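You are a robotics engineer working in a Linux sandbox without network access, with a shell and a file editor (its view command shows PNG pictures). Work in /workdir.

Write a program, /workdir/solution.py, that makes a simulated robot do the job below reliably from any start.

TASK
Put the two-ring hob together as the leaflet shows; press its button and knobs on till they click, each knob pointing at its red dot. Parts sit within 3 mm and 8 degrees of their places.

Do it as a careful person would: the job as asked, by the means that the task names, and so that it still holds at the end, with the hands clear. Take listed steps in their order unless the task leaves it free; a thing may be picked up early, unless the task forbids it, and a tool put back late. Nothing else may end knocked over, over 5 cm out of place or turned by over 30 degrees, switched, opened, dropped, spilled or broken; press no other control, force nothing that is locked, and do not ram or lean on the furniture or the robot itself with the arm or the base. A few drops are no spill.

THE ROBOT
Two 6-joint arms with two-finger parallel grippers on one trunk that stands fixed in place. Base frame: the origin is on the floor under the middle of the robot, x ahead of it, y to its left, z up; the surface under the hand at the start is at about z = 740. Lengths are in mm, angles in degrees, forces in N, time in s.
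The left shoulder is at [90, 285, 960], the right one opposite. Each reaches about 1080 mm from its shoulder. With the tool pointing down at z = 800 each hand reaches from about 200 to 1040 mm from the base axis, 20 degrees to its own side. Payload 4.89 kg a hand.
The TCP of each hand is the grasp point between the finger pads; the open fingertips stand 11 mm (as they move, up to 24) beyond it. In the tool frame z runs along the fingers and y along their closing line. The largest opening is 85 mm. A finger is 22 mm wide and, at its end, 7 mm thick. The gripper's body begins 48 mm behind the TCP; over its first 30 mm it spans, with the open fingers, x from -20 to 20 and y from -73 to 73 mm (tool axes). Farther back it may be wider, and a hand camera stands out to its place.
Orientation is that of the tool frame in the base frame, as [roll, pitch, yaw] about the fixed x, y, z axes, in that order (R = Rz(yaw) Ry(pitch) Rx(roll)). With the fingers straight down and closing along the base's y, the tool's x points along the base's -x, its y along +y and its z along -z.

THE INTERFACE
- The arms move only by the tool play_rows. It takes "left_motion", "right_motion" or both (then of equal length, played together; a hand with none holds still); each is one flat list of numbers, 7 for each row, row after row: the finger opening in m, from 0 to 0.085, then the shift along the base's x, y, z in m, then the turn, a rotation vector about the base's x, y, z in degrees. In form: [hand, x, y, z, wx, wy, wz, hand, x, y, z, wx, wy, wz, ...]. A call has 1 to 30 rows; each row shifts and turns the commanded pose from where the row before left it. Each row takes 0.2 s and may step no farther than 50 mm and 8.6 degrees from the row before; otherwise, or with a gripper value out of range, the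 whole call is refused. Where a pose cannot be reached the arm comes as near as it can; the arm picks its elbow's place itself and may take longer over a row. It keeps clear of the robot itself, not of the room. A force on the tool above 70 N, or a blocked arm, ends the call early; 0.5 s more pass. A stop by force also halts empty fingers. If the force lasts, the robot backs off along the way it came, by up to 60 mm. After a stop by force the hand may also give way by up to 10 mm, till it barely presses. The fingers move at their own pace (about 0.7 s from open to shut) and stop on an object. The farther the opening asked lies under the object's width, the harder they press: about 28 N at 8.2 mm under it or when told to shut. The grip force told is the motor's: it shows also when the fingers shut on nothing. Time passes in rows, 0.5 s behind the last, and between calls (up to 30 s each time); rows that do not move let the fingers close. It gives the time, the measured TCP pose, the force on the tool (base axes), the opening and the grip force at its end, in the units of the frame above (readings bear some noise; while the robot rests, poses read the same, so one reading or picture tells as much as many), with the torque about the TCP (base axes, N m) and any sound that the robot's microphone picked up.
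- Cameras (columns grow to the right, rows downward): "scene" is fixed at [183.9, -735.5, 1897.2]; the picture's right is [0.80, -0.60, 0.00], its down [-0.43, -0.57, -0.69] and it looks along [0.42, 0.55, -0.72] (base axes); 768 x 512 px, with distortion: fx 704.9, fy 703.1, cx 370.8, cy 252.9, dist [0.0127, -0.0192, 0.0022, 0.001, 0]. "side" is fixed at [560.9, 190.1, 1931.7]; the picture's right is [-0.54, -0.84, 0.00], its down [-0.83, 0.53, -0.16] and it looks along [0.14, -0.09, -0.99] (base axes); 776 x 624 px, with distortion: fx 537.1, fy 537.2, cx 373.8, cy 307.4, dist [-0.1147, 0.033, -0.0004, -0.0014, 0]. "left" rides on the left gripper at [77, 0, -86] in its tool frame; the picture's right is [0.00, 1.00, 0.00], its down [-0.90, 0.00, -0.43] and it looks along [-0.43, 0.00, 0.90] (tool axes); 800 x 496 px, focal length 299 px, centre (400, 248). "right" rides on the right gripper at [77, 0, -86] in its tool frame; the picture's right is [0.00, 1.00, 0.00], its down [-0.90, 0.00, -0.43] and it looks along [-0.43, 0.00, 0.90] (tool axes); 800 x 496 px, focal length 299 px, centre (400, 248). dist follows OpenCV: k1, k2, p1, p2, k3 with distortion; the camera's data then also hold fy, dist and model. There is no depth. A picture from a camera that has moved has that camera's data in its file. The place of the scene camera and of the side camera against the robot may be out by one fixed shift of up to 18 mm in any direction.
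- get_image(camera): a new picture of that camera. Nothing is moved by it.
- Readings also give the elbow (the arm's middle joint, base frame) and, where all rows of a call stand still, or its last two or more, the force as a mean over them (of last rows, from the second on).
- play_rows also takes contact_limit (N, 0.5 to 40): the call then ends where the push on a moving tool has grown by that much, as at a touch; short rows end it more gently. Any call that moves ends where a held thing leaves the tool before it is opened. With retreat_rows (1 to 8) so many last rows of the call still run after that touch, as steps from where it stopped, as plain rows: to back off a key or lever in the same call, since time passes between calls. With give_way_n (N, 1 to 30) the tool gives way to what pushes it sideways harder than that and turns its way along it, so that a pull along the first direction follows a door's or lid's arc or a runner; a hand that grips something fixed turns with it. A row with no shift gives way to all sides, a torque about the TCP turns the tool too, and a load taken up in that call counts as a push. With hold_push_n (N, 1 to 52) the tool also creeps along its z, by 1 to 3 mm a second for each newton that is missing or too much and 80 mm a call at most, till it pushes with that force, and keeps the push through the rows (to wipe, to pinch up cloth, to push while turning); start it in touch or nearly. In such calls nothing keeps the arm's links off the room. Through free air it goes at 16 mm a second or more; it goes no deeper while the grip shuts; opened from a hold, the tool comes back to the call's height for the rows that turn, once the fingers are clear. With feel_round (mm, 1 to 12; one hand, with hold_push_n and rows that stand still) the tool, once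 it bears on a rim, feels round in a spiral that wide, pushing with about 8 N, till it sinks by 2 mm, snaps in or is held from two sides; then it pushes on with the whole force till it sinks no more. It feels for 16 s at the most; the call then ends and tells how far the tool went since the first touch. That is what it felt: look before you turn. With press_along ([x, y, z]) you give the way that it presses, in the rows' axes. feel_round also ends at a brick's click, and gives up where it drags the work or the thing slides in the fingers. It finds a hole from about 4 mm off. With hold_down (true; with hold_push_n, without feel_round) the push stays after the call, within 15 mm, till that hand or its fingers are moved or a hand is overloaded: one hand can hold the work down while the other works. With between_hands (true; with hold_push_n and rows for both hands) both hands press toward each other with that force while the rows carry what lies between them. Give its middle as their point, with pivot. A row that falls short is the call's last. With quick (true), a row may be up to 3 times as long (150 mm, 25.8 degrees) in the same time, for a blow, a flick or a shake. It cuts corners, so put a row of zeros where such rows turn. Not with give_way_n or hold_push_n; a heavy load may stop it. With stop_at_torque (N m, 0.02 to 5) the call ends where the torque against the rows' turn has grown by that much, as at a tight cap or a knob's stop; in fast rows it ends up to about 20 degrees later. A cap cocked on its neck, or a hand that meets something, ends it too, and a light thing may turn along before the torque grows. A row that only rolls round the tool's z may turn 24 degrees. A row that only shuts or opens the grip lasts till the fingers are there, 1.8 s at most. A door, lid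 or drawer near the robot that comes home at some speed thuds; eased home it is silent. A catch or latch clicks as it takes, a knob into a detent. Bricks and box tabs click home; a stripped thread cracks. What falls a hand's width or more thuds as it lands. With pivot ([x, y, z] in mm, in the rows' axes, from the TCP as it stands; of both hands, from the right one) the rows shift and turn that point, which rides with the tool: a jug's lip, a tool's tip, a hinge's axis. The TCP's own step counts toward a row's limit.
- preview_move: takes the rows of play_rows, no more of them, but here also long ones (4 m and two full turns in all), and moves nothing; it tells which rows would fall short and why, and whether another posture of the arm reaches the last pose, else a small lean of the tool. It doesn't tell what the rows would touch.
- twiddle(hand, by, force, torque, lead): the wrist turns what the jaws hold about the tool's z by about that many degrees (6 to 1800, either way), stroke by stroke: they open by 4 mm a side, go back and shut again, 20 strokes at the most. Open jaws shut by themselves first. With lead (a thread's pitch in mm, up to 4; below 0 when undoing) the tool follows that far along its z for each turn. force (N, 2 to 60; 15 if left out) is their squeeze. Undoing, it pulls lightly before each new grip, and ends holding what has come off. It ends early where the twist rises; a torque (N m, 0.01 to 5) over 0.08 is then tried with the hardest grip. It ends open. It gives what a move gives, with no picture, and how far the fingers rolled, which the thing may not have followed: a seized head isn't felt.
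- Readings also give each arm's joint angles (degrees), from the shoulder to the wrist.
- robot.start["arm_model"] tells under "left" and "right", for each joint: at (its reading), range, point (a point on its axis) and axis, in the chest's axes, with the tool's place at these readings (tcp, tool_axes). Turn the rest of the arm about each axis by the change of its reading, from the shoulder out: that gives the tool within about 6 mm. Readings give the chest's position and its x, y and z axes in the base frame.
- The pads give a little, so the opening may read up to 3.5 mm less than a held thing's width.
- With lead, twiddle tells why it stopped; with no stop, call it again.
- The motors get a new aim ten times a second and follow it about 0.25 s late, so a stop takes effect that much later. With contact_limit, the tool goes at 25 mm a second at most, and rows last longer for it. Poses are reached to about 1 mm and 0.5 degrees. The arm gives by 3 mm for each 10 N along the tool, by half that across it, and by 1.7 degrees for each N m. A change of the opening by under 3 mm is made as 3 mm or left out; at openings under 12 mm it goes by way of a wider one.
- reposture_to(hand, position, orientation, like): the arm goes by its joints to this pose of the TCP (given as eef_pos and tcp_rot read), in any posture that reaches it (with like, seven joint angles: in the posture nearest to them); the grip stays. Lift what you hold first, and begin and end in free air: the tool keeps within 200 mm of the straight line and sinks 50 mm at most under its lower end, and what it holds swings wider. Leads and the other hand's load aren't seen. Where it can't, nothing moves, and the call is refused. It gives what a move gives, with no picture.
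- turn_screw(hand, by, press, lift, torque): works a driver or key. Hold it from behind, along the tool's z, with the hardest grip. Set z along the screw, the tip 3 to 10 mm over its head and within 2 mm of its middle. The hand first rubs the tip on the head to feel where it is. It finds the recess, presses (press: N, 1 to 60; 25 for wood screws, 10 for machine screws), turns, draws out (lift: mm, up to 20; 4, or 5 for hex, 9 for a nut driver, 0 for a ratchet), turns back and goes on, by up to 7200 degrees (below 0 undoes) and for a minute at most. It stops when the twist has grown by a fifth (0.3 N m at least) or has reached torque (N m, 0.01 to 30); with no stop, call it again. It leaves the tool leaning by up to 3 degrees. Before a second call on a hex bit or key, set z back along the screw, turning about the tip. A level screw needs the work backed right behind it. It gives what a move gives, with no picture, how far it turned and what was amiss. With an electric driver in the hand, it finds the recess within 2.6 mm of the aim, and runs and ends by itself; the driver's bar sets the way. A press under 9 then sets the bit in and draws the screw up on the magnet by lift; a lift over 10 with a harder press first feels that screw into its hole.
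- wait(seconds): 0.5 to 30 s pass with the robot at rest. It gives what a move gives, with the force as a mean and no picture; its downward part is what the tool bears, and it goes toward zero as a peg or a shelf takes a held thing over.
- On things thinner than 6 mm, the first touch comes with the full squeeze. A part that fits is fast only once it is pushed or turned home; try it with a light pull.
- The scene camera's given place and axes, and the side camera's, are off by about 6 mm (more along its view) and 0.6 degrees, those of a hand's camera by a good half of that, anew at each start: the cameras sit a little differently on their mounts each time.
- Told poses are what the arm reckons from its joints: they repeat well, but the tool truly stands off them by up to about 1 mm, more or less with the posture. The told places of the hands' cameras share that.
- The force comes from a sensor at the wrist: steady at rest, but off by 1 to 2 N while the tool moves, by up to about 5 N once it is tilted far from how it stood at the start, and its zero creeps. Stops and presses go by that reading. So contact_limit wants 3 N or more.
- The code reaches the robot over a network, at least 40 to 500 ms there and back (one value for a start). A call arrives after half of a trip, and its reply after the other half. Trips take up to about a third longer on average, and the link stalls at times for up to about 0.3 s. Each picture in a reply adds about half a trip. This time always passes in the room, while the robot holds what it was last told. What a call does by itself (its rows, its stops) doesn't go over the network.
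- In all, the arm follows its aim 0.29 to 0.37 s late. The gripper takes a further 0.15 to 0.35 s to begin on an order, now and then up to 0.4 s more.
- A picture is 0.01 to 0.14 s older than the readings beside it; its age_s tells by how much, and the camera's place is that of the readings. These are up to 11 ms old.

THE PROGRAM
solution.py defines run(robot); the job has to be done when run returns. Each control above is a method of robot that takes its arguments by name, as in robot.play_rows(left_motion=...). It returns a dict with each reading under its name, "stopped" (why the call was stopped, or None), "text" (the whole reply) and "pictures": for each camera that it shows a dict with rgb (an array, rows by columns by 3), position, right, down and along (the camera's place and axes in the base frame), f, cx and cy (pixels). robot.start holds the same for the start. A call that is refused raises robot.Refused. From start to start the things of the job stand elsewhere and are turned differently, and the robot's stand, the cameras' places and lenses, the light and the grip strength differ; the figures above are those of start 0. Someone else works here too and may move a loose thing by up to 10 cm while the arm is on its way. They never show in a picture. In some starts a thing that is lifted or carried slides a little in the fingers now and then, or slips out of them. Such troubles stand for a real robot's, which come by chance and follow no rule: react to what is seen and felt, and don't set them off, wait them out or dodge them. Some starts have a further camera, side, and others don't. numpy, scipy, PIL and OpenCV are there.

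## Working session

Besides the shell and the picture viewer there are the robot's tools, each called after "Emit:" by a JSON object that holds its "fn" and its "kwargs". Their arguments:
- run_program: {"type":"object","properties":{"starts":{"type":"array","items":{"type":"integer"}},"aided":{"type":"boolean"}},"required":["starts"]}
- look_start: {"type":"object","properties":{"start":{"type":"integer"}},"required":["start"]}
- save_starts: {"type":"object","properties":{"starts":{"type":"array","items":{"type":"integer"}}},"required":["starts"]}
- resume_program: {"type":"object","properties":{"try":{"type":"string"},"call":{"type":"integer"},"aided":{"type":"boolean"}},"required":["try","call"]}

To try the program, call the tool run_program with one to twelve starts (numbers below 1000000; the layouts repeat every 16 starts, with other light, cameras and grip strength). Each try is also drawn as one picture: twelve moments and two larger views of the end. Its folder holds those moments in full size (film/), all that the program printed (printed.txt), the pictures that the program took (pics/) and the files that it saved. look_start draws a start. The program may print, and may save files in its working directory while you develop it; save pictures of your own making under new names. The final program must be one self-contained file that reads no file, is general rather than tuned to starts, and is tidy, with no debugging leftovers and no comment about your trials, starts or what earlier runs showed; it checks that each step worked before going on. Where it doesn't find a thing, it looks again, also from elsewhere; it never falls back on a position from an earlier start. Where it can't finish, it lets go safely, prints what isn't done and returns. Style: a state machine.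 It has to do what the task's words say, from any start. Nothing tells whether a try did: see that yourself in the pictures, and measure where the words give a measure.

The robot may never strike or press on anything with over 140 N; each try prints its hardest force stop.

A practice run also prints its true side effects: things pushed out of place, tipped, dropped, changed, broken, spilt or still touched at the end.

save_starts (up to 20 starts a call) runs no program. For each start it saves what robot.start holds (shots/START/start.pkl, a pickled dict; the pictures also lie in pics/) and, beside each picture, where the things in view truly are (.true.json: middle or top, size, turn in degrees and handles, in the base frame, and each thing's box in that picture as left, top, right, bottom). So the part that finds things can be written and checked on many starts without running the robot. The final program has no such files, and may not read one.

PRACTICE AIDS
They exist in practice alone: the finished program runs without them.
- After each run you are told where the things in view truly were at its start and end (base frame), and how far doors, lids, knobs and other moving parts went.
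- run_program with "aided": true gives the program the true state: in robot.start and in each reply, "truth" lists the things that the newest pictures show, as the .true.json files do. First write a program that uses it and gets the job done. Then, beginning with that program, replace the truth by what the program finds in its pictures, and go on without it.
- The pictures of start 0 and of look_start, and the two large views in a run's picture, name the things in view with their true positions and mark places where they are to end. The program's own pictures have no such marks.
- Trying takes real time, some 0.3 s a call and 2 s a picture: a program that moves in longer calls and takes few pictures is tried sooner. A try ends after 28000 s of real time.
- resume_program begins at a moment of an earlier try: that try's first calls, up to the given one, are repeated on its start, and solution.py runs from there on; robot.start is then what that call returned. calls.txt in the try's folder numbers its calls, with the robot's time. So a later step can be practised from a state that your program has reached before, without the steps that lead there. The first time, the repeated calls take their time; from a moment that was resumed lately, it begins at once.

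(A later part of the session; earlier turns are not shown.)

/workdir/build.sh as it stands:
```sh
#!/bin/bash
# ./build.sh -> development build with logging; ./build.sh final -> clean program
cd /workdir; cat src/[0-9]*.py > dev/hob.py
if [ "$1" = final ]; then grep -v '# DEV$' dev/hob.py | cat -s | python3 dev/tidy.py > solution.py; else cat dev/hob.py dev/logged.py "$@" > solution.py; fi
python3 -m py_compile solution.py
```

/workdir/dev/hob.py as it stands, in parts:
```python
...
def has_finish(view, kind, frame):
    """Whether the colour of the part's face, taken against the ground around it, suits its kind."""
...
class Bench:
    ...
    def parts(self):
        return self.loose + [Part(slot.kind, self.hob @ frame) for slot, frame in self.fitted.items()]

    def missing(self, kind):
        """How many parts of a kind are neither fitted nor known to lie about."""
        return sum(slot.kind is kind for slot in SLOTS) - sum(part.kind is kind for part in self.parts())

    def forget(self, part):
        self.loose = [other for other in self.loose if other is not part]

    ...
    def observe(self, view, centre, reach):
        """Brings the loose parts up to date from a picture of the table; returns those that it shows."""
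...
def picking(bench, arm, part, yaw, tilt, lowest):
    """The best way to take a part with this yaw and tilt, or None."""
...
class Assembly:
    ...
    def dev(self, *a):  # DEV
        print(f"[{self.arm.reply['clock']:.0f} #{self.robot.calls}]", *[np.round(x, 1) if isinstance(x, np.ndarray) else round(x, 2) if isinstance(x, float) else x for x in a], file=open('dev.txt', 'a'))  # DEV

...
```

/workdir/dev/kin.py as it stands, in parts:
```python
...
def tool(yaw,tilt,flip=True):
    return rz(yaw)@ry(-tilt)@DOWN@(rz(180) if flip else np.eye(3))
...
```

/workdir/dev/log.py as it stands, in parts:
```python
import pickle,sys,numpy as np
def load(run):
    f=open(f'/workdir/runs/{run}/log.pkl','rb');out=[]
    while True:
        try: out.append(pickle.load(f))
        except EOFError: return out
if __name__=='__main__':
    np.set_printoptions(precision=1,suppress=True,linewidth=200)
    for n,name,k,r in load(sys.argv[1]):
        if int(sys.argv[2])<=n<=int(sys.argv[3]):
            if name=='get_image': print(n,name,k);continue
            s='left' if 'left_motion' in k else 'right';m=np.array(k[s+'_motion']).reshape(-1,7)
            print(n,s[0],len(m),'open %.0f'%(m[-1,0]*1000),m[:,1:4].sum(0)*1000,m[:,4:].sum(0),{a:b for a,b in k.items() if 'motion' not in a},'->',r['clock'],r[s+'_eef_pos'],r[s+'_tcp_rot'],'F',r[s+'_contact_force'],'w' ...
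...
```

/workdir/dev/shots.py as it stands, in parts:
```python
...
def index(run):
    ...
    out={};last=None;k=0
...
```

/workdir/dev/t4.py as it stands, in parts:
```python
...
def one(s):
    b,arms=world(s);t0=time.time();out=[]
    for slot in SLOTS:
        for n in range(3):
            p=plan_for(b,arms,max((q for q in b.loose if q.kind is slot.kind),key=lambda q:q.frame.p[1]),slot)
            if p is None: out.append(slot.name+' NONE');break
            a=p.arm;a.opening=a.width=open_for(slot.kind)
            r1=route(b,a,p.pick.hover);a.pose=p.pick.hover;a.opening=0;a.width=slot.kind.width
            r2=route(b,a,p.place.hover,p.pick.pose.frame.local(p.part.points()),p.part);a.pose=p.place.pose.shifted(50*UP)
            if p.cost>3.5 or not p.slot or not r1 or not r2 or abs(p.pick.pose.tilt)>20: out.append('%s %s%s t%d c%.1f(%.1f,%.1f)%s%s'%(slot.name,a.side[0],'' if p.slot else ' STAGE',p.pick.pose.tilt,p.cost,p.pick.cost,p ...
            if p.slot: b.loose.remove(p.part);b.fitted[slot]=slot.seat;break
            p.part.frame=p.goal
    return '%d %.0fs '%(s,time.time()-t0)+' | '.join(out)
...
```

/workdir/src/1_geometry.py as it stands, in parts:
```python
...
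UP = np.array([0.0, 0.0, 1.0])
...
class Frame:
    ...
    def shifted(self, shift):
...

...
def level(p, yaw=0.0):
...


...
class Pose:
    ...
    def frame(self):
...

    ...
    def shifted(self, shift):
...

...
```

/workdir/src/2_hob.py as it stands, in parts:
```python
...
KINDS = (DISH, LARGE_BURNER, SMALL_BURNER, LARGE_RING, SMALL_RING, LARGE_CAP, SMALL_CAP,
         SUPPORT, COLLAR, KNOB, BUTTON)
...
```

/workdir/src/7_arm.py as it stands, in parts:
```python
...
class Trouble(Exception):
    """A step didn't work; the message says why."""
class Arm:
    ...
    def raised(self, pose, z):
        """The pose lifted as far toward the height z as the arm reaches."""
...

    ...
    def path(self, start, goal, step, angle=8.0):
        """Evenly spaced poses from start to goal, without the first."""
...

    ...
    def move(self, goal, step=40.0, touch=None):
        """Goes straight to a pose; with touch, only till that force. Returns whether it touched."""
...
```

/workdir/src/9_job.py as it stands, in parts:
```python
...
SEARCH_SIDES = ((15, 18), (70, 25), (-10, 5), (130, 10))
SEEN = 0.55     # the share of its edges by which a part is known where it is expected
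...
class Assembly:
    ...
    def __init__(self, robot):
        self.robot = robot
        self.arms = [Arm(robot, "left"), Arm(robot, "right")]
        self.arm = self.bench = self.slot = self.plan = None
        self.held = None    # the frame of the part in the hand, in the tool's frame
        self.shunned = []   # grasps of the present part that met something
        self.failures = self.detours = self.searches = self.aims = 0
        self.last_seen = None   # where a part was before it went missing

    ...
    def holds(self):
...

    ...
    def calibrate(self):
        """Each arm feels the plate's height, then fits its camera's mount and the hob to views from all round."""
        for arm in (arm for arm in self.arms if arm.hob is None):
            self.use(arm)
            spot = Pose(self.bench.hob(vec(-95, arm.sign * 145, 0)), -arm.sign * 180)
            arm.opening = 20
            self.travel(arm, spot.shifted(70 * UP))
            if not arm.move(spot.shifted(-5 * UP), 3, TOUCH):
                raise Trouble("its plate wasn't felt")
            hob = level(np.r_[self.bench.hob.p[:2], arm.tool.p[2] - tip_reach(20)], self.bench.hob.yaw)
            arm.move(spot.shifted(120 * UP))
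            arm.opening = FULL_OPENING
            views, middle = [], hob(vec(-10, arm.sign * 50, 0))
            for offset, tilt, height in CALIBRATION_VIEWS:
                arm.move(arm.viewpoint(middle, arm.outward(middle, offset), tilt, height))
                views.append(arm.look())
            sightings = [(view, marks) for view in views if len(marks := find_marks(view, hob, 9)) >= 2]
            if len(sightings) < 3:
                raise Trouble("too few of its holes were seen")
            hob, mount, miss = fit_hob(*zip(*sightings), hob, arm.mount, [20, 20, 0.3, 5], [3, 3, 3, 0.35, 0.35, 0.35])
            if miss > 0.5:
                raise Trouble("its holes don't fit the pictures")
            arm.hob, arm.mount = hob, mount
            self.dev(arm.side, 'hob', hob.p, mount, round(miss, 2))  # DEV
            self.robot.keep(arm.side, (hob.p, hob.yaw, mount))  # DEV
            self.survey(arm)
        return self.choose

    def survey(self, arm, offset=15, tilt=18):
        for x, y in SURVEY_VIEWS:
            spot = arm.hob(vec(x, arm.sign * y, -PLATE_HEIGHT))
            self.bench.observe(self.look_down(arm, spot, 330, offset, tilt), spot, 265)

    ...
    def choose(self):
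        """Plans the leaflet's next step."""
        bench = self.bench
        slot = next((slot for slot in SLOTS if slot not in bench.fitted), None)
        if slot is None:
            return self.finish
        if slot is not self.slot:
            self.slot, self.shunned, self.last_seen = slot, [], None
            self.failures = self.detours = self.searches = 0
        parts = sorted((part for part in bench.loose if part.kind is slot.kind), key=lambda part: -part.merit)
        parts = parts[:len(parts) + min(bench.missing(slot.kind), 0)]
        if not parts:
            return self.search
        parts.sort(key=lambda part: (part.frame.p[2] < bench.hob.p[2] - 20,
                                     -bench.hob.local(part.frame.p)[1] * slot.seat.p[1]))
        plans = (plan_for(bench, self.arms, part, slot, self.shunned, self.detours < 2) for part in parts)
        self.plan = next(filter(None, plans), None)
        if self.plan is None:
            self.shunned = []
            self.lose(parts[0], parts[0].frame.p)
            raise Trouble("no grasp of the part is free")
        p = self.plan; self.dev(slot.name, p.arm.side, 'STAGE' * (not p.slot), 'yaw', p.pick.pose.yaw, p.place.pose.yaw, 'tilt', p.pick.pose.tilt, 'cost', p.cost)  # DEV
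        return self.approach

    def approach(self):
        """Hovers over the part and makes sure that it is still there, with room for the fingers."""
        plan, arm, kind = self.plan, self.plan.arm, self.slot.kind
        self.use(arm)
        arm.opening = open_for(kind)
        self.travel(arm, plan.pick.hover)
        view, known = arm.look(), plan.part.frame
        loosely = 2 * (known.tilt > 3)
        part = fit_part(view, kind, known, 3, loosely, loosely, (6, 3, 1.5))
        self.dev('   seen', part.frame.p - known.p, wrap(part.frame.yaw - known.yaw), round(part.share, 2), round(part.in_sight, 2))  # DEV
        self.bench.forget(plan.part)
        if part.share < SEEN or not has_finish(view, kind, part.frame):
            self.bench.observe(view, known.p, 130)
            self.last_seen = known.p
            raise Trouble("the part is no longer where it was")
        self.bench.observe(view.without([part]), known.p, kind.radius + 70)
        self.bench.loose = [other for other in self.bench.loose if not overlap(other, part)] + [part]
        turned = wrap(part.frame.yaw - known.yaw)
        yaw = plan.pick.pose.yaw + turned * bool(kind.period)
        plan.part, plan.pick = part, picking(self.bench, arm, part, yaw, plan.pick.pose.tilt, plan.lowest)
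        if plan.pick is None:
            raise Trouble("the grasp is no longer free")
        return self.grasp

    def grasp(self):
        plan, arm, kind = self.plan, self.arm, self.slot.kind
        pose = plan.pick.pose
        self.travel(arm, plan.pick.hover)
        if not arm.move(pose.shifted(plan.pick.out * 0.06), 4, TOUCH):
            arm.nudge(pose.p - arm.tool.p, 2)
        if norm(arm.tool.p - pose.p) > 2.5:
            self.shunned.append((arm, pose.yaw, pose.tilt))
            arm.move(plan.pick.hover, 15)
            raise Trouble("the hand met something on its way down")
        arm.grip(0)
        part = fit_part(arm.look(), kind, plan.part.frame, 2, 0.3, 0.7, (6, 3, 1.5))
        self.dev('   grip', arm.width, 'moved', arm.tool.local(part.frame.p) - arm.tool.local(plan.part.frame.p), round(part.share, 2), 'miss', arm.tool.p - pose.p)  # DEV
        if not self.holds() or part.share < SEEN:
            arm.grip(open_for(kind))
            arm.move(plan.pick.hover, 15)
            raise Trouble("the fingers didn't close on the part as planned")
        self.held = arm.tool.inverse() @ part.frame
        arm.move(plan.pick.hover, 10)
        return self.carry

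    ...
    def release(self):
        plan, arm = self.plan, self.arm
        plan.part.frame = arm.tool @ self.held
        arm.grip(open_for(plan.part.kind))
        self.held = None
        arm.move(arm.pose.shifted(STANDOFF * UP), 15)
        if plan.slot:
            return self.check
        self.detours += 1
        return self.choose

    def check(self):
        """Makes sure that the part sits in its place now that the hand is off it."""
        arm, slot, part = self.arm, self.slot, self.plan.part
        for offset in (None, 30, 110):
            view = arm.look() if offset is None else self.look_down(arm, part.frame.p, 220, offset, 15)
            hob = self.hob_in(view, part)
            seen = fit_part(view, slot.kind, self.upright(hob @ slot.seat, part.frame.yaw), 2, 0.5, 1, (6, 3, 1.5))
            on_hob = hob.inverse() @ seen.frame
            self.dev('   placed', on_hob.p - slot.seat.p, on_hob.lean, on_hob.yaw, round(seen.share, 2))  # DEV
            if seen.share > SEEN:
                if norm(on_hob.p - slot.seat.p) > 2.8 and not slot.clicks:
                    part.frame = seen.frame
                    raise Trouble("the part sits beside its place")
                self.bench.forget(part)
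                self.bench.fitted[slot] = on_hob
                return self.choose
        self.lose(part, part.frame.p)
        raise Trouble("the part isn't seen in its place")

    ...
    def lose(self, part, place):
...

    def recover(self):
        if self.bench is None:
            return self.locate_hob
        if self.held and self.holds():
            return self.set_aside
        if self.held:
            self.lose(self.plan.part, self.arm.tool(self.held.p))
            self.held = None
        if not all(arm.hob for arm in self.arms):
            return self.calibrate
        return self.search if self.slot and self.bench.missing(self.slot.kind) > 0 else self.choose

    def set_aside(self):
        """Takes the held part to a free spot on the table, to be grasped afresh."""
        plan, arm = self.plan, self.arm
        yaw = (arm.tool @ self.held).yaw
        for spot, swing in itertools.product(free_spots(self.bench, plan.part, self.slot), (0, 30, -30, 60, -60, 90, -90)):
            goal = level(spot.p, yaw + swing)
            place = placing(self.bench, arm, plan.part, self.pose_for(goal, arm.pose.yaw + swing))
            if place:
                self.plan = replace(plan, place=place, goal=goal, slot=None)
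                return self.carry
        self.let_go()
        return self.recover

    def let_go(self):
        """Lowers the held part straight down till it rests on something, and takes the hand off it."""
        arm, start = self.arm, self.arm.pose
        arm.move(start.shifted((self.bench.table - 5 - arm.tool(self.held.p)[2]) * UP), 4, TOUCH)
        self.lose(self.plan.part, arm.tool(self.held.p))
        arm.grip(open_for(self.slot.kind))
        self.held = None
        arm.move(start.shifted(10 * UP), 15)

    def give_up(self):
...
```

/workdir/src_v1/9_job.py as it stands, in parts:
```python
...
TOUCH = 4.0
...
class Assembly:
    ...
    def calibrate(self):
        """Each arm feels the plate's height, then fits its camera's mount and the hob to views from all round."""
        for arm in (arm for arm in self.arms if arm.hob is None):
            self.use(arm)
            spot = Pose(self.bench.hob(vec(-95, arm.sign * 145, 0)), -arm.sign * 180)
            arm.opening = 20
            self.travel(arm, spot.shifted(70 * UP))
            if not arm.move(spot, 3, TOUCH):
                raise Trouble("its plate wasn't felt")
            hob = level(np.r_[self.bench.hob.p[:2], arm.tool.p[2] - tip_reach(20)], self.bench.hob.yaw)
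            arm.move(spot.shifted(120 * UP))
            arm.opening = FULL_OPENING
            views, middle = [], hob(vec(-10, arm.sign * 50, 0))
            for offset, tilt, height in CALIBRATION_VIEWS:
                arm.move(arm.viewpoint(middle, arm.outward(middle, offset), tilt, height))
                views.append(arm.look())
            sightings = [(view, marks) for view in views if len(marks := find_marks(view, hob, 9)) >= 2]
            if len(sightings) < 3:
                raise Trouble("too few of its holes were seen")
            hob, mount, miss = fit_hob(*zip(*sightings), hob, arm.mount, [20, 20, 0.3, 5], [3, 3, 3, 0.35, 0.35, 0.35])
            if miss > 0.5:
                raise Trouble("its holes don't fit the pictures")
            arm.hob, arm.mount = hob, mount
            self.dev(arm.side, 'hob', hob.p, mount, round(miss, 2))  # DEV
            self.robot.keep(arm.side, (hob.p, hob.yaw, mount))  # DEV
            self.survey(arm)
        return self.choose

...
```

```bash
cd /workdir && python3 - <<'E'
def sub(f,a,b):
    s=open(f).read();assert s.count(a)==1,(f,a,s.count(a));open(f,'w').write(s.replace(a,b))
f='src/9_job.py'
sub(f,"if not arm.move(spot.shifted(-5 * UP), 3, TOUCH):","if not arm.move(spot, 3, TOUCH):")
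sub(f,'''            self.survey(arm)
        return self.choose
''','''            self.survey(arm)
        for arm in reversed(self.arms):
            if any(self.bench.missing(kind) > 0 for kind in KINDS):
                self.survey(arm, *SEARCH_SIDES[1])
        return self.choose
''')
sub(f,'''            self.shunned = []
            self.lose(parts[0]''','''            self.lose(parts[0]''')
sub(f,'''        self.bench.forget(plan.part)
        if part.share < SEEN or not has_finish(view, kind, part.frame):
            self.bench.observe(view, known.p, 130)
            self.last_seen = known.p
            raise Trouble("the part is no longer where it was")
''','''        if part.share < SEEN or not has_finish(view, kind, part.frame):
            self.lose(plan.part, known.p)
            self.bench.observe(view, known.p, 130)
            raise Trouble("the part is no longer where it was")
        self.bench.forget(plan.part)
''')
sub(f,'''        plan.part, plan.pick = part, picking(self.bench, arm, part, yaw, plan.pick.pose.tilt, plan.lowest)
        if plan.pick is None:
            raise Trouble("the grasp is no longer free")
''','''        pick = picking(self.bench, arm, part, yaw, plan.pick.pose.tilt, plan.lowest)
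        if pick is None:
            raise Trouble("the grasp is no longer free")
        self.plan = replace(plan, part=part, pick=pick)
''')
sub(f,"            self.shunned.append((arm, pose.yaw, pose.tilt))\n","")
sub(f,'''        self.bench.forget(part)
        self.last_seen = place
''','''        self.bench.forget(part)
        self.last_seen, self.shunned = place, []
''')
s=open(f).read()
a=s.index('    def recover');b=s.index('    def set_aside')
s=s[:a]+'''    def recover(self):
        """Frees the hand, then takes the job up again where it stands, with another grasp."""
        arm, plan = self.arm, self.plan
        if self.bench is None:
            return self.locate_hob
        if plan and plan.part in self.bench.loose:
            self.shunned.append((plan.arm, plan.pick.pose.yaw, plan.pick.pose.tilt))
        if self.held and self.holds():
            return self.set_aside if plan.slot else self.let_go
        if self.held:
            self.lose(plan.part, arm.tool(self.held.p))
        self.held = self.plan = None
        arm.move(arm.raised(arm.pose, arm.pose.p[2] + 25), 15)
        if not all(arm.hob for arm in self.arms):
            return self.calibrate
        return self.search if self.slot and self.bench.missing(self.slot.kind) > 0 else self.choose

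'''+s[b:]
s=s.replace('''        self.let_go()
        return self.recover

    def let_go''','''        return self.let_go

    def let_go''')
s=s.replace('''        arm.move(start.shifted(10 * UP), 15)
''','''        arm.move(start, 15)
        return self.recover
''')
s=s.replace('''        if plan.slot:
            return self.check
        self.detours += 1
''','''        if plan.slot:
            return self.check
        self.detours, self.shunned = self.detours + 1, []
''')
s=s.replace("self.shunned = []   # grasps of the present part that met something","self.shunned = []   # grasps of the present part that didn't work")
open(f,'w').write(s)
sub('dev/t4.py',"key=lambda q:q.frame.p[1]),slot)","key=lambda q:q.frame.p[1]),slot,[],n<2)")
sub('dev/t4.py',"p.part.frame=p.goal","p.part.frame=level(p.goal.p,p.part.frame.yaw+p.place.pose.yaw-p.pick.pose.yaw)")
sub('dev/t4.py',"if p.cost>3.5 or not p.slot or not r1 or not r2 or abs(p.pick.pose.tilt)>20","if p.cost>6 or not p.slot or r1 is None or r2 is None or abs(p.pick.pose.tilt)>28")
E
./build.sh; cd dev; time python3 t4.py
```

```text
0 14s large burner r t35 c5.7(0.0,0.0) | large cap r STAGE t28 c2.5(0.0,0.0)
1 13s large burner r t35 c5.6(0.0,0.0)
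2 14s small cap l STAGE t0 c0.0(0.0,0.0)
3 12s 
4 11s 
5 11s 
6 14s left knob l STAGE t28 c1.8(0.5,0.0)
7 12s 
8 14s 
9 11s 
10 13s small burner l STAGE t20 c0.6(0.0,0.0)
11 12s 
12 14s small flame ring r STAGE t35 c3.4(1.0,0.0)
13 12s 
14 13s 
15 12s 
real	1m41.851s
user	3m19.701s
sys	0m1.107s
```

Emit:
{"fn": "run_program", "kwargs": {"starts": [6,8,9,10]}}

```text
start 6: the program ran to its end; ended at 787 s after 447 calls; force stops 0; side effects: none; picture: runs/011_start6/film.png
truly, at the start (base frame, mm): drip dish middle [604.0, 486.0, 747.0], turned -157.0 degrees; large burner middle [874.0, -266.0, 753.0], turned 31.0 degrees; large flame ring middle [659.0, 355.0, 747.0], turned -110.0 degrees; large burner cap middle [544.0, -234.0, 747.0], turned -58.0 degrees; pan support middle [805.0, 452.0, 775.0], turned -87.0 degrees; knob collar middle [478.0, 142.0, 744.0], turned 0.0 degrees; drip dish middle [592.0, -353.0, 747.0], turned -177.0 degrees; small burner middle [855.0, 315.0, 753.0], turned 100.0 degrees; small flame ring middle [763.0, -216.0, 747.0], turned -9.0 degrees; small burner cap middle [555.0, 225.0, 747.0], turned 25.0 degrees; pan support middle [748.0, -337.0, 775.0], turned -91.0 degrees; knob collar middle [550.0, -135.0, 744.0], turned -19.0 degrees; gas knob middle [565.0, 113.0, 754.0], turned 176.0 degrees; gas knob middle [523.0, -46.0, 754.0], turned 149.0 degrees; igniter button middle [516.0, 38.0, 748.0], turned 30.0 degrees; two-ring hob middle [721.0, 55.0, 786.0], turned -90.0 degrees
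truly, at the end (base frame, mm): drip dish middle [738.0, 151.0, 817.0], turned 174.0 degrees; large burner middle [738.0, 152.0, 827.0], turned 61.0 degrees; large flame ring middle [739.0, 151.0, 843.0], turned -126.0 degrees; large burner cap middle [739.0, 151.0, 852.0], turned -28.0 degrees; pan support middle [738.0, 151.0, 837.0], turned -90.0 degrees; knob collar middle [635.0, 127.0, 814.0], turned 4.0 degrees; drip dish middle [739.0, -41.0, 817.0], turned -157.0 degrees; small burner middle [738.0, -41.0, 827.0], turned 70.0 degrees; small flame ring middle [738.0, -41.0, 843.0], turned 1.0 degrees; small burner cap middle [738.0, -41.0, 852.0], turned 5.0 degrees; pan support middle [739.0, -40.0, 837.0], turned -90.0 degrees; knob collar middle [634.0, -17.0, 814.0], turned -25.0 degrees; gas knob middle [634.0, 127.0, 833.0], turned -90.0 degrees; gas knob middle [634.0, -17.0, 833.0], turned -89.0 degrees; igniter button middle [634.0, 55.0, 819.0], turned 38.0 degrees; spray face middle [680.0, 780.0, 833.0], turned -90.0 degrees
right knob collar: the right arm stopped in row 5 (right hand): the held thing left the tool; the commanded pose is now the measured one
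The hob is put together.

start 8: the program ran to its end; ended at 699 s after 416 calls; force stops 0; side effects: none; picture: runs/011_start8/film.png
truly, at the start (base frame, mm): drip dish middle [637.0, 327.0, 747.0], turned 31.0 degrees; large burner middle [915.0, -349.0, 753.0], turned -62.0 degrees; large flame ring middle [578.0, 149.0, 747.0], turned 69.0 degrees; large burner cap middle [674.0, -340.0, 747.0], turned 13.0 degrees; pan support middle [998.0, 304.0, 775.0], turned -97.0 degrees; knob collar middle [721.0, 158.0, 744.0], turned -117.0 degrees; drip dish middle [750.0, -476.0, 747.0], turned -78.0 degrees; small burner middle [917.0, 173.0, 753.0], turned 99.0 degrees; small flame ring middle [596.0, -223.0, 747.0], turned 10.0 degrees; small burner cap middle [830.0, 195.0, 747.0], turned 53.0 degrees; pan support middle [941.0, -500.0, 775.0], turned -113.0 degrees; knob collar middle [615.0, -440.0, 744.0], turned 100.0 degrees; gas knob middle [610.0, 50.0, 754.0], turned 128.0 degrees; gas knob middle [637.0, -142.0, 754.0], turned 64.0 degrees; igniter button middle [664.0, 46.0, 748.0], turned 174.0 degrees; two-ring hob middle [821.0, -95.0, 786.0], turned -90.0 degrees
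truly, at the end (base frame, mm): drip dish middle [837.0, 1.0, 817.0], turned 12.0 degrees; large burner middle [838.0, 2.0, 827.0], turned -43.0 degrees; large flame ring middle [838.0, 1.0, 843.0], turned 69.0 degrees; large burner cap middle [837.0, 1.0, 852.0], turned 33.0 degrees; pan support middle [838.0, 1.0, 837.0], turned -90.0 degrees; knob collar middle [735.0, -24.0, 814.0], turned -137.0 degrees; drip dish middle [838.0, -191.0, 817.0], turned -58.0 degrees; small burner middle [838.0, -191.0, 827.0], turned 80.0 degrees; small flame ring middle [838.0, -190.0, 843.0], turned 9.0 degrees; small burner cap middle [838.0, -191.0, 852.0], turned 33.0 degrees; pan support middle [838.0, -191.0, 837.0], turned -90.0 degrees; knob collar middle [733.0, -167.0, 814.0], turned 121.0 degrees; gas knob middle [734.0, -23.0, 833.0], turned -91.0 degrees; gas knob middle [734.0, -167.0, 833.0], turned -90.0 degrees; igniter button middle [734.0, -95.0, 819.0], turned 164.0 degrees; spray face middle [780.0, 630.0, 833.0], turned -90.0 degrees
The hob is put together.

start 9: the program ran to its end; ended at 804 s after 420 calls; force stops 0; side effects: none; picture: runs/011_start9/film.png
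truly, at the start (base frame, mm): drip dish middle [693.0, 394.0, 747.0], turned -170.0 degrees; large burner middle [886.0, -301.0, 753.0], turned -178.0 degrees; large flame ring middle [795.0, 228.0, 747.0], turned 21.0 degrees; large burner cap middle [733.0, -287.0, 747.0], turned 158.0 degrees; pan support middle [953.0, 349.0, 775.0], turned -82.0 degrees; knob collar middle [583.0, 98.0, 744.0], turned 170.0 degrees; drip dish middle [638.0, -440.0, 747.0], turned -152.0 degrees; small burner middle [618.0, 237.0, 753.0], turned 156.0 degrees; small flame ring middle [650.0, -117.0, 747.0], turned -105.0 degrees; small burner cap middle [694.0, 251.0, 747.0], turned -4.0 degrees; pan support middle [859.0, -446.0, 775.0], turned -118.0 degrees; knob collar middle [626.0, -236.0, 744.0], turned -9.0 degrees; gas knob middle [613.0, -32.0, 754.0], turned 4.0 degrees; gas knob middle [578.0, -167.0, 754.0], turned -146.0 degrees; igniter button middle [670.0, -179.0, 748.0], turned 146.0 degrees; two-ring hob middle [822.0, -45.0, 786.0], turned -90.0 degrees
truly, at the end (base frame, mm): drip dish middle [838.0, 51.0, 817.0], turned 171.0 degrees; large burner middle [837.0, 52.0, 827.0], turned -161.0 degrees; large flame ring middle [838.0, 52.0, 843.0], turned 11.0 degrees; large burner cap middle [838.0, 52.0, 852.0], turned 178.0 degrees; pan support middle [839.0, 52.0, 837.0], turned -90.0 degrees; knob collar middle [734.0, 27.0, 814.0], turned 174.0 degrees; drip dish middle [838.0, -140.0, 817.0], turned -132.0 degrees; small burner middle [838.0, -140.0, 827.0], turned 126.0 degrees; small flame ring middle [838.0, -140.0, 843.0], turned -112.0 degrees; small burner cap middle [838.0, -140.0, 852.0], turned -34.0 degrees; pan support middle [838.0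, -140.0, 837.0], turned -90.0 degrees; knob collar middle [733.0, -117.0, 814.0], turned -4.0 degrees; gas knob middle [734.0, 27.0, 833.0], turned -90.0 degrees; gas knob middle [734.0, -117.0, 833.0], turned -91.0 degrees; igniter button middle [734.0, -45.0, 819.0], turned 162.0 degrees; spray face middle [780.0, 680.0, 833.0], turned -90.0 degrees
The hob is put together.

start 10: the program ran to its end; ended at 999 s after 686 calls; force stops 0; side effects: none; picture: runs/011_start10/film.png
truly, at the start (base frame, mm): drip dish middle [696.0, 236.0, 747.0], turned 175.0 degrees; large burner middle [1021.0, -356.0, 753.0], turned -178.0 degrees; large flame ring middle [886.0, 158.0, 747.0], turned 78.0 degrees; large burner cap middle [752.0, -361.0, 747.0], turned -148.0 degrees; pan support middle [879.0, 311.0, 775.0], turned -87.0 degrees; knob collar middle [669.0, 20.0, 744.0], turned -114.0 degrees; drip dish middle [684.0, -493.0, 747.0], turned -81.0 degrees; small burner middle [969.0, 151.0, 753.0], turned 61.0 degrees; small flame ring middle [897.0, -361.0, 747.0], turned -176.0 degrees; small burner cap middle [701.0, 107.0, 747.0], turned -2.0 degrees; pan support middle [986.0, -501.0, 775.0], turned 16.0 degrees; knob collar middle [677.0, -194.0, 744.0], turned 169.0 degrees; gas knob middle [619.0, -43.0, 754.0], turned 92.0 degrees; gas knob middle [651.0, -118.0, 754.0], turned 112.0 degrees; igniter button middle [701.0, -93.0, 748.0], turned 69.0 degrees; two-ring hob middle [871.0, -95.0, 786.0], turned -90.0 degrees
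truly, at the end (base frame, mm): drip dish middle [888.0, 1.0, 817.0], turned 165.0 degrees; large burner middle [888.0, 1.0, 827.0], turned -158.0 degrees; large flame ring middle [888.0, 1.0, 843.0], turned 74.0 degrees; large burner cap middle [889.0, 2.0, 852.0], turned -126.0 degrees; pan support middle [889.0, 1.0, 837.0], turned -90.0 degrees; knob collar middle [784.0, -22.0, 814.0], turned -114.0 degrees; drip dish middle [888.0, -191.0, 817.0], turned -62.0 degrees; small burner middle [888.0, -191.0, 827.0], turned 33.0 degrees; small flame ring middle [888.0, -191.0, 843.0], turned 20.0 degrees; small burner cap middle [888.0, -190.0, 852.0], turned -32.0 degrees; pan support middle [888.0, -190.0, 837.0], turned 0.0 degrees; knob collar middle [784.0, -167.0, 814.0], turned 165.0 degrees; gas knob middle [784.0, -23.0, 833.0], turned -90.0 degrees; gas knob middle [784.0, -167.0, 833.0], turned -91.0 degrees; igniter button middle [784.0, -95.0, 819.0], turned 64.0 degrees; spray face middle [830.0, 630.0, 833.0], turned -90.0 degrees
large flame ring: the left arm stopped in row 4 (left hand): the held thing left the tool; the commanded pose is now the measured one
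small flame ring: the right arm stopped in row 4 (right hand): the held thing left the tool; the commanded pose is now the measured one
small flame ring: the right arm stopped in row 4 (right hand): the held thing left the tool; the commanded pose is now the measured one
small flame ring: the part has shifted too far in the fingers
small flame ring: the part is no longer where it was
small flame ring: the right arm has no free way
small flame ring: the part doesn't go onto its seat
small flame ring: the right arm stopped in row 6 (right hand): the held thing left the tool; the commanded pose is now the measured one
small flame ring: the right arm stopped in row 5 (right hand): the held thing left the tool; the commanded pose is now the measured one
right pan support: the right arm stopped in row 5 (right hand): the held thing left the tool; the commanded pose is now the measured one
The hob is put together.
```

```bash
cd /workdir && cat > dev/sum.py <<'E'
import sys,re,glob
import numpy as np
def nums(s): return [float(x) for x in re.findall(r'-?\d+\.?\d*(?:e-?\d+)?',s)]
for run in sys.argv[1:]:
  for d in sorted(glob.glob(f'/workdir/runs/{run}*')):
    print('==',d.split('/')[-1]);cur=''
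    for l in open(d+'/dev.txt'):
        t,rest=l.rstrip().split('] ',1);n=nums(rest);k=rest.split()[0]
        if not rest.startswith(' ') and ' yaw ' in rest: cur=re.sub(r'\s+',' ',rest);push=0;continue
        bad=k in('TROUBLE','NOTE');cl=re.match('(left|right) knob (left|right)|igniter',cur)
        if k=='seen': bad=max(map(abs,n[:3]))>3 or n[4]<.65
        if k=='grip': bad=max(map(abs,n[1:4]))>1.8 or n[4]<.65
        if k=='in': bad=max(map(abs,n[:3]))>1.5 or max(map(abs,n[3:5]))>2.5 or n[6]<.65
        if k=='hob': bad=max(map(abs,n[:3]))>1.5 or n[4]<.7
        if k=='touch': bad=abs(n[2]-(1.5 if cl else 0))>1.6 or max(map(abs,n[:2]))>1.5 or 'False' in rest
        if k=='seated': bad=np.hypot(*n[:2])>2 or abs(n[2]-(1.5 if cl else 0))>1.5 or max(map(abs,n[3:5]))>3 or abs(n[6])>2
        if k=='pushed': bad='snap' not in rest
        if k=='placed': bad=np.hypot(*n[:2])>1.6 or abs(n[2])>1.5 or max(map(abs,n[3:5]))>2.5 or n[7]<.65
        if bad: print(t,cur[:52],'::',re.sub(r'\s+',' ',rest)[:110])
E
python3 dev/sum.py 011; grep -n "small flame ring" runs/011_start10/dev.txt | head -3
```

```text
== 011_start10
[233 #143 small burner left STAGE yaw -80.0 -110.0 tilt 20 cos ::  hob [0. 0. 0.] 0.0 0.0
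[277 #171 small burner right yaw 70.0 70.0 tilt 0 cost 0.57 ::  touch at [-0. 0.1 13. ] [-0.9 -0.3 0.5] True
[278 #172 small burner right yaw 70.0 70.0 tilt 0 cost 0.57 ::  touch at [-0. 0.1 13. ] [-0.7 0.1 0.9] True
[278 #173 small burner right yaw 70.0 70.0 tilt 0 cost 0.57 ::  seated [ 0.1 0.1 13.5] [-0.2 -0.1 0. ] 0
[279 #174 small burner right yaw 70.0 70.0 tilt 0 cost 0.57 :: NOTE another aim
[285 #180 small burner right yaw 70.0 70.0 tilt 0 cost 0.57 ::  touch at [-0.2 -0.5 12.7] [-0.9 -0.9 0.6] True
[286 #181 small burner right yaw 70.0 70.0 tilt 0 cost 0.57 ::  touch at [-0. -0.5 12.8] [-0.8 -0.9 0.2] True
[286 #182 small burner right yaw 70.0 70.0 tilt 0 cost 0.57 ::  seated [ 0.2 -0.3 13. ] [-0.1 -0.3 0. ] 0
[287 #183 small burner right yaw 70.0 70.0 tilt 0 cost 0.57 :: NOTE another aim
[293 #189 small burner right yaw 70.0 70.0 tilt 0 cost 0.57 ::  touch at [-0.9 -0.3 12.7] [-0.8 -0.4 0.6] True
[294 #190 small burner right yaw 70.0 70.0 tilt 0 cost 0.57 ::  touch at [-0.6 -0.3 13. ] [-0.7 -0.5 0.3] True
[294 #191 small burner right yaw 70.0 70.0 tilt 0 cost 0.57 ::  seated [ 0.5 -0.3 13.4] [ 0.1 0.3 -0. ] 0
[295 #192 small burner right yaw 70.0 70.0 tilt 0 cost 0.57 :: NOTE another aim
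[301 #198 small burner right yaw 70.0 70.0 tilt 0 cost 0.57 ::  touch at [-0.2 0.4 14.1] [-0.5 -0.3 1.1] True
[302 #199 small burner right yaw 70.0 70.0 tilt 0 cost 0.57 ::  touch at [-0.2 0.5 14.1] [-0.5 0. 0.1] True
[302 #200 small burner right yaw 70.0 70.0 tilt 0 cost 0.57 ::  seated [-1. 1.6 14.3] [-0.1 0.2 0. ] 0
[303 #201 small burner right yaw 70.0 70.0 tilt 0 cost 0.57 :: NOTE another aim
[337 #225 large flame ring left yaw -60.0 -70.0 tilt 10 cost 1 :: TROUBLE the left arm stopped in row 4 (left hand): the held thing left the tool; the commanded pose is now the
[396 #266 small flame ring right yaw 40.0 50.0 tilt 0 cost 1.7 :: TROUBLE the right arm stopped in row 4 (right hand): the held thing left the tool; the commanded pose is now t
[415 #280 small flame ring right yaw 50.0 60.0 tilt 0 cost 1.7 :: TROUBLE the right arm stopped in row 4 (right hand): the held thing left the tool; the commanded pose is now t
[438 #296 small flame ring right yaw 50.0 60.0 tilt 0 cost 1.7 ::  in hand [ 2.7 -0.2 3.2] [-7. 3.1 0. ] 0.7 0.8 42.0
[445 #301 small flame ring right yaw 50.0 60.0 tilt 0 cost 1.7 ::  touch at [-0. -0.3 3.9] [-0.8 0.6 0.3] True
[447 #302 small flame ring right yaw 50.0 60.0 tilt 0 cost 1.7 ::  touch at [-0.4 0. 3.1] [-0.5 0.7 0.4] True
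[447 #303 small flame ring right yaw 50.0 60.0 tilt 0 cost 1.7 ::  in hand [-0.2 0.4 -0.6] [-1.2 0.6 0. ] 0.63 0.8 42.0
[447 #303 small flame ring right yaw 50.0 60.0 tilt 0 cost 1.7 ::  seated [-0.6 -0.9 3.8] [-1.2 0.6 0. ] 0
[448 #304 small flame ring right yaw 50.0 60.0 tilt 0 cost 1.7 :: NOTE another aim
[448 #305 small flame ring right yaw 50.0 60.0 tilt 0 cost 1.7 ::  in hand [-0.2 -0.1 -0.3] [-1.6 1.3 0. ] 0.62 0.8 42.0
[454 #310 small flame ring right yaw 50.0 60.0 tilt 0 cost 1.7 ::  touch at [ 0.7 -0.6 4. ] [-0.5 0.1 0. ] True
[455 #311 small flame ring right yaw 50.0 60.0 tilt 0 cost 1.7 ::  touch at [-0.2 0.2 3.3] [-0.2 0.5 0.3] True
[455 #312 small flame ring right yaw 50.0 60.0 tilt 0 cost 1.7 ::  in hand [-3.4 0.5 2.3] [-20.2 11.1 0. ] 0.74 0.82 41.6
[455 #312 small flame ring right yaw 50.0 60.0 tilt 0 cost 1.7 ::  seated [-1.7 -3.1 0.3] [-20.2 11.1 0. ] 0
[457 #313 small flame ring right yaw 50.0 60.0 tilt 0 cost 1.7 :: NOTE another aim
[457 #314 small flame ring right yaw 50.0 60.0 tilt 0 cost 1.7 ::  in hand [ 0.3 -0.1 0.2] [-20.6 11.2 0. ] 0.67 0.82 41.6
[457 #314 small flame ring right yaw 50.0 60.0 tilt 0 cost 1.7 :: TROUBLE the part has shifted too far in the fingers
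[462 #318 small flame ring right yaw 50.0 60.0 tilt 0 cost 1.7 ::  in hand [-7.3 -0.1 0.2] [-18.6 12.2 0. ] 0.72 0.84 41.6
[469 #322 small flame ring right yaw 50.0 60.0 tilt 0 cost 1.7 ::  touch at [ 0.2 -0.5 7.5] [-1.9 1.3 0.6] True
[476 #327 small flame ring right yaw 50.0 50.0 tilt 0 cost 1.7 ::  seen [1.1 0.9 0. ] 0.0 0.38 1.0
[476 #327 small flame ring right yaw 50.0 50.0 tilt 0 cost 1.7 :: TROUBLE the part is no longer where it was
[478 #328 small flame ring right yaw 50.0 50.0 tilt 0 cost 1.7 :: TROUBLE the right arm has no free way
[491 #335 small flame ring right yaw 50.0 50.0 tilt 0 cost 1.7 ::  seen [ 0.6 -0.5 0. ] 0.0 0.62 1.0
[511 #349 small flame ring right yaw 50.0 50.0 tilt 0 cost 1.7 ::  touch at [-0.5 -0.7 4.6] [ 0. -0.4 0.8] True
[512 #350 small flame ring right yaw 50.0 50.0 tilt 0 cost 1.7 ::  touch at [0.3 0.1 4.7] [ 0.2 -0.4 1.1] True
[512 #351 small flame ring right yaw 50.0 50.0 tilt 0 cost 1.7 ::  seated [-0.1 -0.4 4.8] [-0.2 0.1 0. ] 0
[514 #352 small flame ring right yaw 50.0 50.0 tilt 0 cost 1.7 :: NOTE another aim
[520 #358 small flame ring right yaw 50.0 50.0 tilt 0 cost 1.7 ::  touch at [-0.4 0.5 5.3] [ 0.2 -0.3 0.8] True
[522 #359 small flame ring right yaw 50.0 50.0 tilt 0 cost 1.7 ::  touch at [-0.4 0.5 5.3] [ 0.3 -0.2 1. ] True
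[522 #360 small flame ring right yaw 50.0 50.0 tilt 0 cost 1.7 ::  seated [-0.8 0. 5. ] [-0.1 -0.7 0. ] 0
[524 #361 small flame ring right yaw 50.0 50.0 tilt 0 cost 1.7 :: NOTE another aim
[529 #367 small flame ring right yaw 50.0 50.0 tilt 0 cost 1.7 ::  touch at [ 0.4 -0.5 5.2] [ 0.1 -0.3 1.2] True
[531 #368 small flame ring right yaw 50.0 50.0 tilt 0 cost 1.7 ::  touch at [ 0.2 -0. 5.2] [ 0. -0.5 1. ] True
[531 #369 small flame ring right yaw 50.0 50.0 tilt 0 cost 1.7 ::  seated [ 0.4 -0.4 5.1] [-0.1 -0.1 0. ] 0
[532 #370 small flame ring right yaw 50.0 50.0 tilt 0 cost 1.7 :: NOTE another aim
[538 #376 small flame ring right yaw 50.0 50.0 tilt 0 cost 1.7 ::  touch at [-0.6 -0.1 4.7] [-0.1 0.2 0.7] True
[539 #377 small flame ring right yaw 50.0 50.0 tilt 0 cost 1.7 ::  touch at [0.3 0.2 4.8] [-0.1 -0.4 0.8] True
[539 #378 small flame ring right yaw 50.0 50.0 tilt 0 cost 1.7 ::  seated [-0.3 0.6 4.8] [-0.1 -0.4 0. ] 0
[540 #379 small flame ring right yaw 50.0 50.0 tilt 0 cost 1.7 :: NOTE another aim
[546 #385 small flame ring right yaw 50.0 50.0 tilt 0 cost 1.7 ::  touch at [0.5 0.6 4.8] [-0.1 -0.4 0.3] True
[547 #386 small flame ring right yaw 50.0 50.0 tilt 0 cost 1.7 ::  touch at [ 0.5 -0.4 4.8] [-0.3 -0.1 0.7] True
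[547 #387 small flame ring right yaw 50.0 50.0 tilt 0 cost 1.7 ::  seated [-0.6 -1.5 5. ] [ 0.3 0.5 -0. ] 0
[548 #388 small flame ring right yaw 50.0 50.0 tilt 0 cost 1.7 :: NOTE another aim
[548 #388 small flame ring right yaw 50.0 50.0 tilt 0 cost 1.7 :: TROUBLE the part doesn't go onto its seat
[553 #392 small flame ring right yaw 50.0 50.0 tilt 0 cost 1.7 ::  hob [0. 0. 0.] 0.0 0.0
[565 #401 small flame ring right yaw 50.0 50.0 tilt 0 cost 1.7 ::  seen [-0.3 0.1 0. ] 0.0 0.62 1.0
[577 #408 small flame ring right yaw 50.0 50.0 tilt 0 cost 1.7 :: TROUBLE the right arm stopped in row 6 (right hand): the held thing left the tool; the commanded pose is now t
[594 #421 small flame ring right yaw 10.0 20.0 tilt 0 cost 2.0 :: TROUBLE the right arm stopped in row 5 (right hand): the held thing left the tool; the commanded pose is now t
[752 #528 right pan support right yaw 61.07 44.9 tilt 10 cost  :: TROUBLE the right arm stopped in row 5 (right hand): the held thing left the tool; the commanded pose is now t
[895 #622 left knob left yaw -130.0 -311.4 tilt 10 cost 3.99 ::  touch at [-0. -0.6 12.8] [-1.3 0.2 0.7] True
[984 #677 igniter button left yaw -150.0 -150.0 tilt 0 cost 0. ::  hob [0. 0. 0.] 0.0 0.0
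== 011_start6
[454 #255 left pan support left yaw -41.75 -45.0 tilt 20 cost  ::  in hand [-6.6 -0.2 1.5] [ 3.6 3.2 -0. ] 0.79 0.82 8.0
[494 #279 right pan support right yaw 43.69 45.1 tilt 10 cost  ::  in hand [-3. 0.2 1.6] [-2.2 1.2 0. ] 0.83 0.8 8.0
[569 #323 right knob collar right yaw 150.0 150.0 tilt 0 cost  :: TROUBLE the right arm stopped in row 5 (right hand): the held thing left the tool; the commanded pose is now t
[638 #362 left knob left STAGE yaw -40.0 -40.0 tilt 28 cost 1. ::  hob [0. 0. 0.] 0.0 0.0
[646 #367 left knob left STAGE yaw -40.0 -40.0 tilt 28 cost 1. ::  touch at [-0.3 0.1 -0.5] [0. 0.3 2.2] True
[679 #385 left knob left yaw -120.0 -25.5 tilt 10 cost 2.77 ::  touch at [-0.2 0.5 11.5] [-1.4 -0.6 2. ] True
[771 #438 igniter button left yaw -100.0 -90.0 tilt 0 cost 0.0 ::  touch at [ 0.2 -0.1 8.5] [-1.7 0.8 0.8] True
== 011_start8
[636 #377 right knob right yaw 180.0 26.3 tilt 10 cost 4.0 ::  in hand [-1.6 -0.6 -0.3] [ 0.1 -0.7 0. ] 0.92 0.77 33.7
== 011_start9
130:[371 #251] small flame ring right  yaw 40.0 50.0 tilt 0 cost 1.74
134:[400 #270] small flame ring right  yaw 50.0 60.0 tilt 0 cost 1.74
138:[419 #284] small flame ring right  yaw 50.0 60.0 tilt 0 cost 1.76
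```

```bash
cd /workdir && python3 - <<'E'
import sys;sys.path.insert(0,'dev')
import log,subprocess
for run in ('011_start6','011_start10'):
    for n,name,k,r in log.load(run):
        if r.get('stopped') and 'left the tool' in r['stopped']:
            print(subprocess.run(['python3','dev/log.py',run,str(n-3),str(n+1)],capture_output=True,text=True).stdout)
E
```

```text
320 r 2 open 50 [ 1.4 -0.1 -3. ] [0. 0. 0.] {'contact_limit': 4.0} -> 564.9 [551.6, -135.5, 764.4] [179.9, 0.1, 150.2] F [0.7, 0.0, 0.3] w 50.4  
321 r 1 open 0 [0. 0. 0.] [0. 0. 0.] {} -> 567.3 [551.6, -135.5, 764.4] [179.9, 0.1, 150.2] F [0.6, -0.5, 2.6] w 39.7  
322 get_image {'camera': 'right'}
323 r 5 open 0 [-0.6  0.3 49.6] [0. 0. 0.] {} -> 569.4 [550.4, -134.9, 813.1] [179.9, 0.2, 150.2] F [0.3, 0.2, -0.6] w 28.5 stopped in row 5 (right hand): the held thing left the tool; 
324 r 2 open 0 [ 0.  0. 25.] [0. 0. 0.] {} -> 570.7 [550.2, -134.8, 838.2] [179.9, 0.2, 150.2] F [0.4, 0.0, -0.2] w 0.0  

222 l 1 open 0 [0. 0. 0.] [0. 0. 0.] {} -> 333.9 [884.8, 158.6, 767.4] [-180.0, -9.8, -60.2] F [-0.5, -0.1, -0.1] w 54.8  
223 get_image {'camera': 'left'}
224 l 5 open 0 [-0.1  0.2 49.5] [0. 0. 0.] {} -> 335.7 [884.8, 158.9, 816.8] [-180.0, -9.8, -60.2] F [-0.2, 0.6, -1.6] w 54.8  
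225 l 4 open 0 [ 0.   0.  98.2] [0. 0. 0.] {} -> 337.1 [884.6, 158.8, 897.1] [-179.8, -10.0, -60.2] F [-0.5, 0.2, -0.4] w 16.8 stopped in row 4 (left hand): the held thing left the tool;  
226 l 2 open 0 [ 0.  0. 25.] [0. 0. 0.] {} -> 338.1 [884.9, 158.8, 922.1] [-179.7, -10.0, -60.2] F [-0.4, 0.3, -0.6] w 0.0  

263 r 1 open 0 [0. 0. 0.] [0. 0. 0.] {} -> 392.5 [897.7, -360.0, 769.1] [179.7, 0.0, 39.9] F [-0.3, 0.3, 0.3] w 42.0  
264 get_image {'camera': 'right'}
265 r 5 open 0 [-0.2 -0.  49.5] [0. 0. 0.] {} -> 394.4 [897.4, -360.1, 818.5] [179.7, 0.0, 39.9] F [0.2, -0.2, -0.7] w 42.0  
266 r 4 open 0 [ 0.  0. 96.] [0. 0. 0.] {} -> 395.7 [897.4, -359.9, 904.2] [179.5, -0.2, 39.9] F [-0.3, -0.3, 0.2] w 12.4 stopped in row 4 (right hand): the held thing left the tool; 
267 r 2 open 0 [ 0.  0. 25.] [0. 0. 0.] {} -> 396.8 [897.0, -360.0, 928.7] [179.6, -0.1, 39.9] F [-0.1, -0.5, -0.2] w 0.0  

277 r 1 open 0 [0. 0. 0.] [0. 0. 0.] {} -> 412.1 [874.4, -348.0, 769.2] [-179.8, 0.1, 49.9] F [-0.2, -0.4, 0.6] w 43.3  
278 get_image {'camera': 'right'}
279 r 5 open 0 [ 0.3  0.1 49.4] [0. 0. 0.] {} -> 414.0 [875.3, -347.9, 818.6] [-179.8, 0.1, 49.9] F [0.3, -0.3, -1.0] w 43.3  
280 r 4 open 0 [ 0.   0.  97.1] [0. 0. 0.] {} -> 415.3 [875.0, -347.7, 915.0] [179.9, -0.1, 49.9] F [0.1, 0.0, 0.7] w 10.7 stopped in row 4 (right hand): the held thing left the tool; 
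281 r 2 open 0 [ 0.  0. 25.] [0. 0. 0.] {} -> 416.4 [875.0, -347.9, 939.3] [-180.0, 0.0, 49.9] F [0.0, -0.5, -0.1] w 0.0  

405 get_image {'camera': 'right'}
406 r 5 open 0 [-0.   0.1 49.5] [0. 0. 0.] {} -> 574.1 [644.9, -332.4, 818.6] [179.8, -0.3, 49.9] F [0.0, -0.5, -0.8] w 42.0  
407 r 4 open 0 [ 0.  0. 97.] [0. 0. 0.] {} -> 575.6 [644.7, -332.5, 916.0] [179.8, -0.3, 49.9] F [-0.5, -0.2, -0.5] w 42.0  
408 r 10 open 0 [244.  142.7  -0.4] [0.1 0.  0. ] {} -> 577.4 [766.6, -260.8, 915.6] [179.8, -0.3, 49.9] F [0.1, -0.6, 0.6] w 0.0 stopped in row 6 (right hand): the held thing left the tool; thud
409 r 2 open 0 [ 0.  0. 25.] [0. 0. 0.] {} -> 578.5 [766.5, -260.7, 940.8] [179.8, -0.3, 49.9] F [0.1, -0.9, 0.3] w 0.0  

418 r 2 open 54 [-0.2 -0.5 -2.4] [0. 0. 0.] {'contact_limit': 4.0} -> 590.7 [695.3, -341.9, 769.2] [-179.8, 0.4, 10.2] F [-0.1, -0.1, 0.6] w 54.4  
419 r 1 open 0 [0. 0. 0.] [0. 0. 0.] {} -> 592.9 [695.3, -341.8, 769.3] [-179.8, 0.4, 10.2] F [0.2, 0.0, 0.6] w 42.0  
420 get_image {'camera': 'right'}
421 r 5 open 0 [-0.7  0.4 49.3] [0. 0. 0.] {} -> 594.5 [693.7, -341.2, 818.9] [-179.8, 0.3, 10.2] F [0.0, -0.1, 0.5] w 31.3 stopped in row 5 (right hand): the held thing left the tool; 
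422 r 2 open 0 [ 0.  0. 25.] [0. 0. 0.] {} -> 595.6 [693.6, -341.3, 843.5] [-179.8, 0.3, 10.2] F [-0.2, -0.6, 0.7] w 0.0  

525 r 2 open 22 [-0.4  0.2 -3.2] [0. 0. 0.] {'contact_limit': 4.0} -> 749.1 [963.9, -543.2, 822.4] [179.9, -9.9, 61.5] F [0.0, 0.0, 0.5] w 22.1  
526 r 1 open 0 [0. 0. 0.] [0. 0. 0.] {} -> 750.4 [963.9, -543.3, 822.4] [179.9, -9.9, 61.5] F [-0.3, -0.5, 1.0] w 8.0  
527 get_image {'camera': 'right'}
528 r 5 open 0 [-0.4  0.2 49.7] [0. 0. 0.] {} -> 752.0 [963.2, -543.0, 867.5] [179.8, -9.9, 61.5] F [-0.3, -0.2, 0.0] w 0.0 stopped in row 5 (right hand): the held thing left the tool; 
529 r 2 open 0 [ 0.  0. 25.] [0. 0. 0.] {} -> 753.0 [963.3, -542.9, 892.3] [179.9, -9.9, 61.5] F [-0.3, -0.3, -0.1] w 0.0  
```

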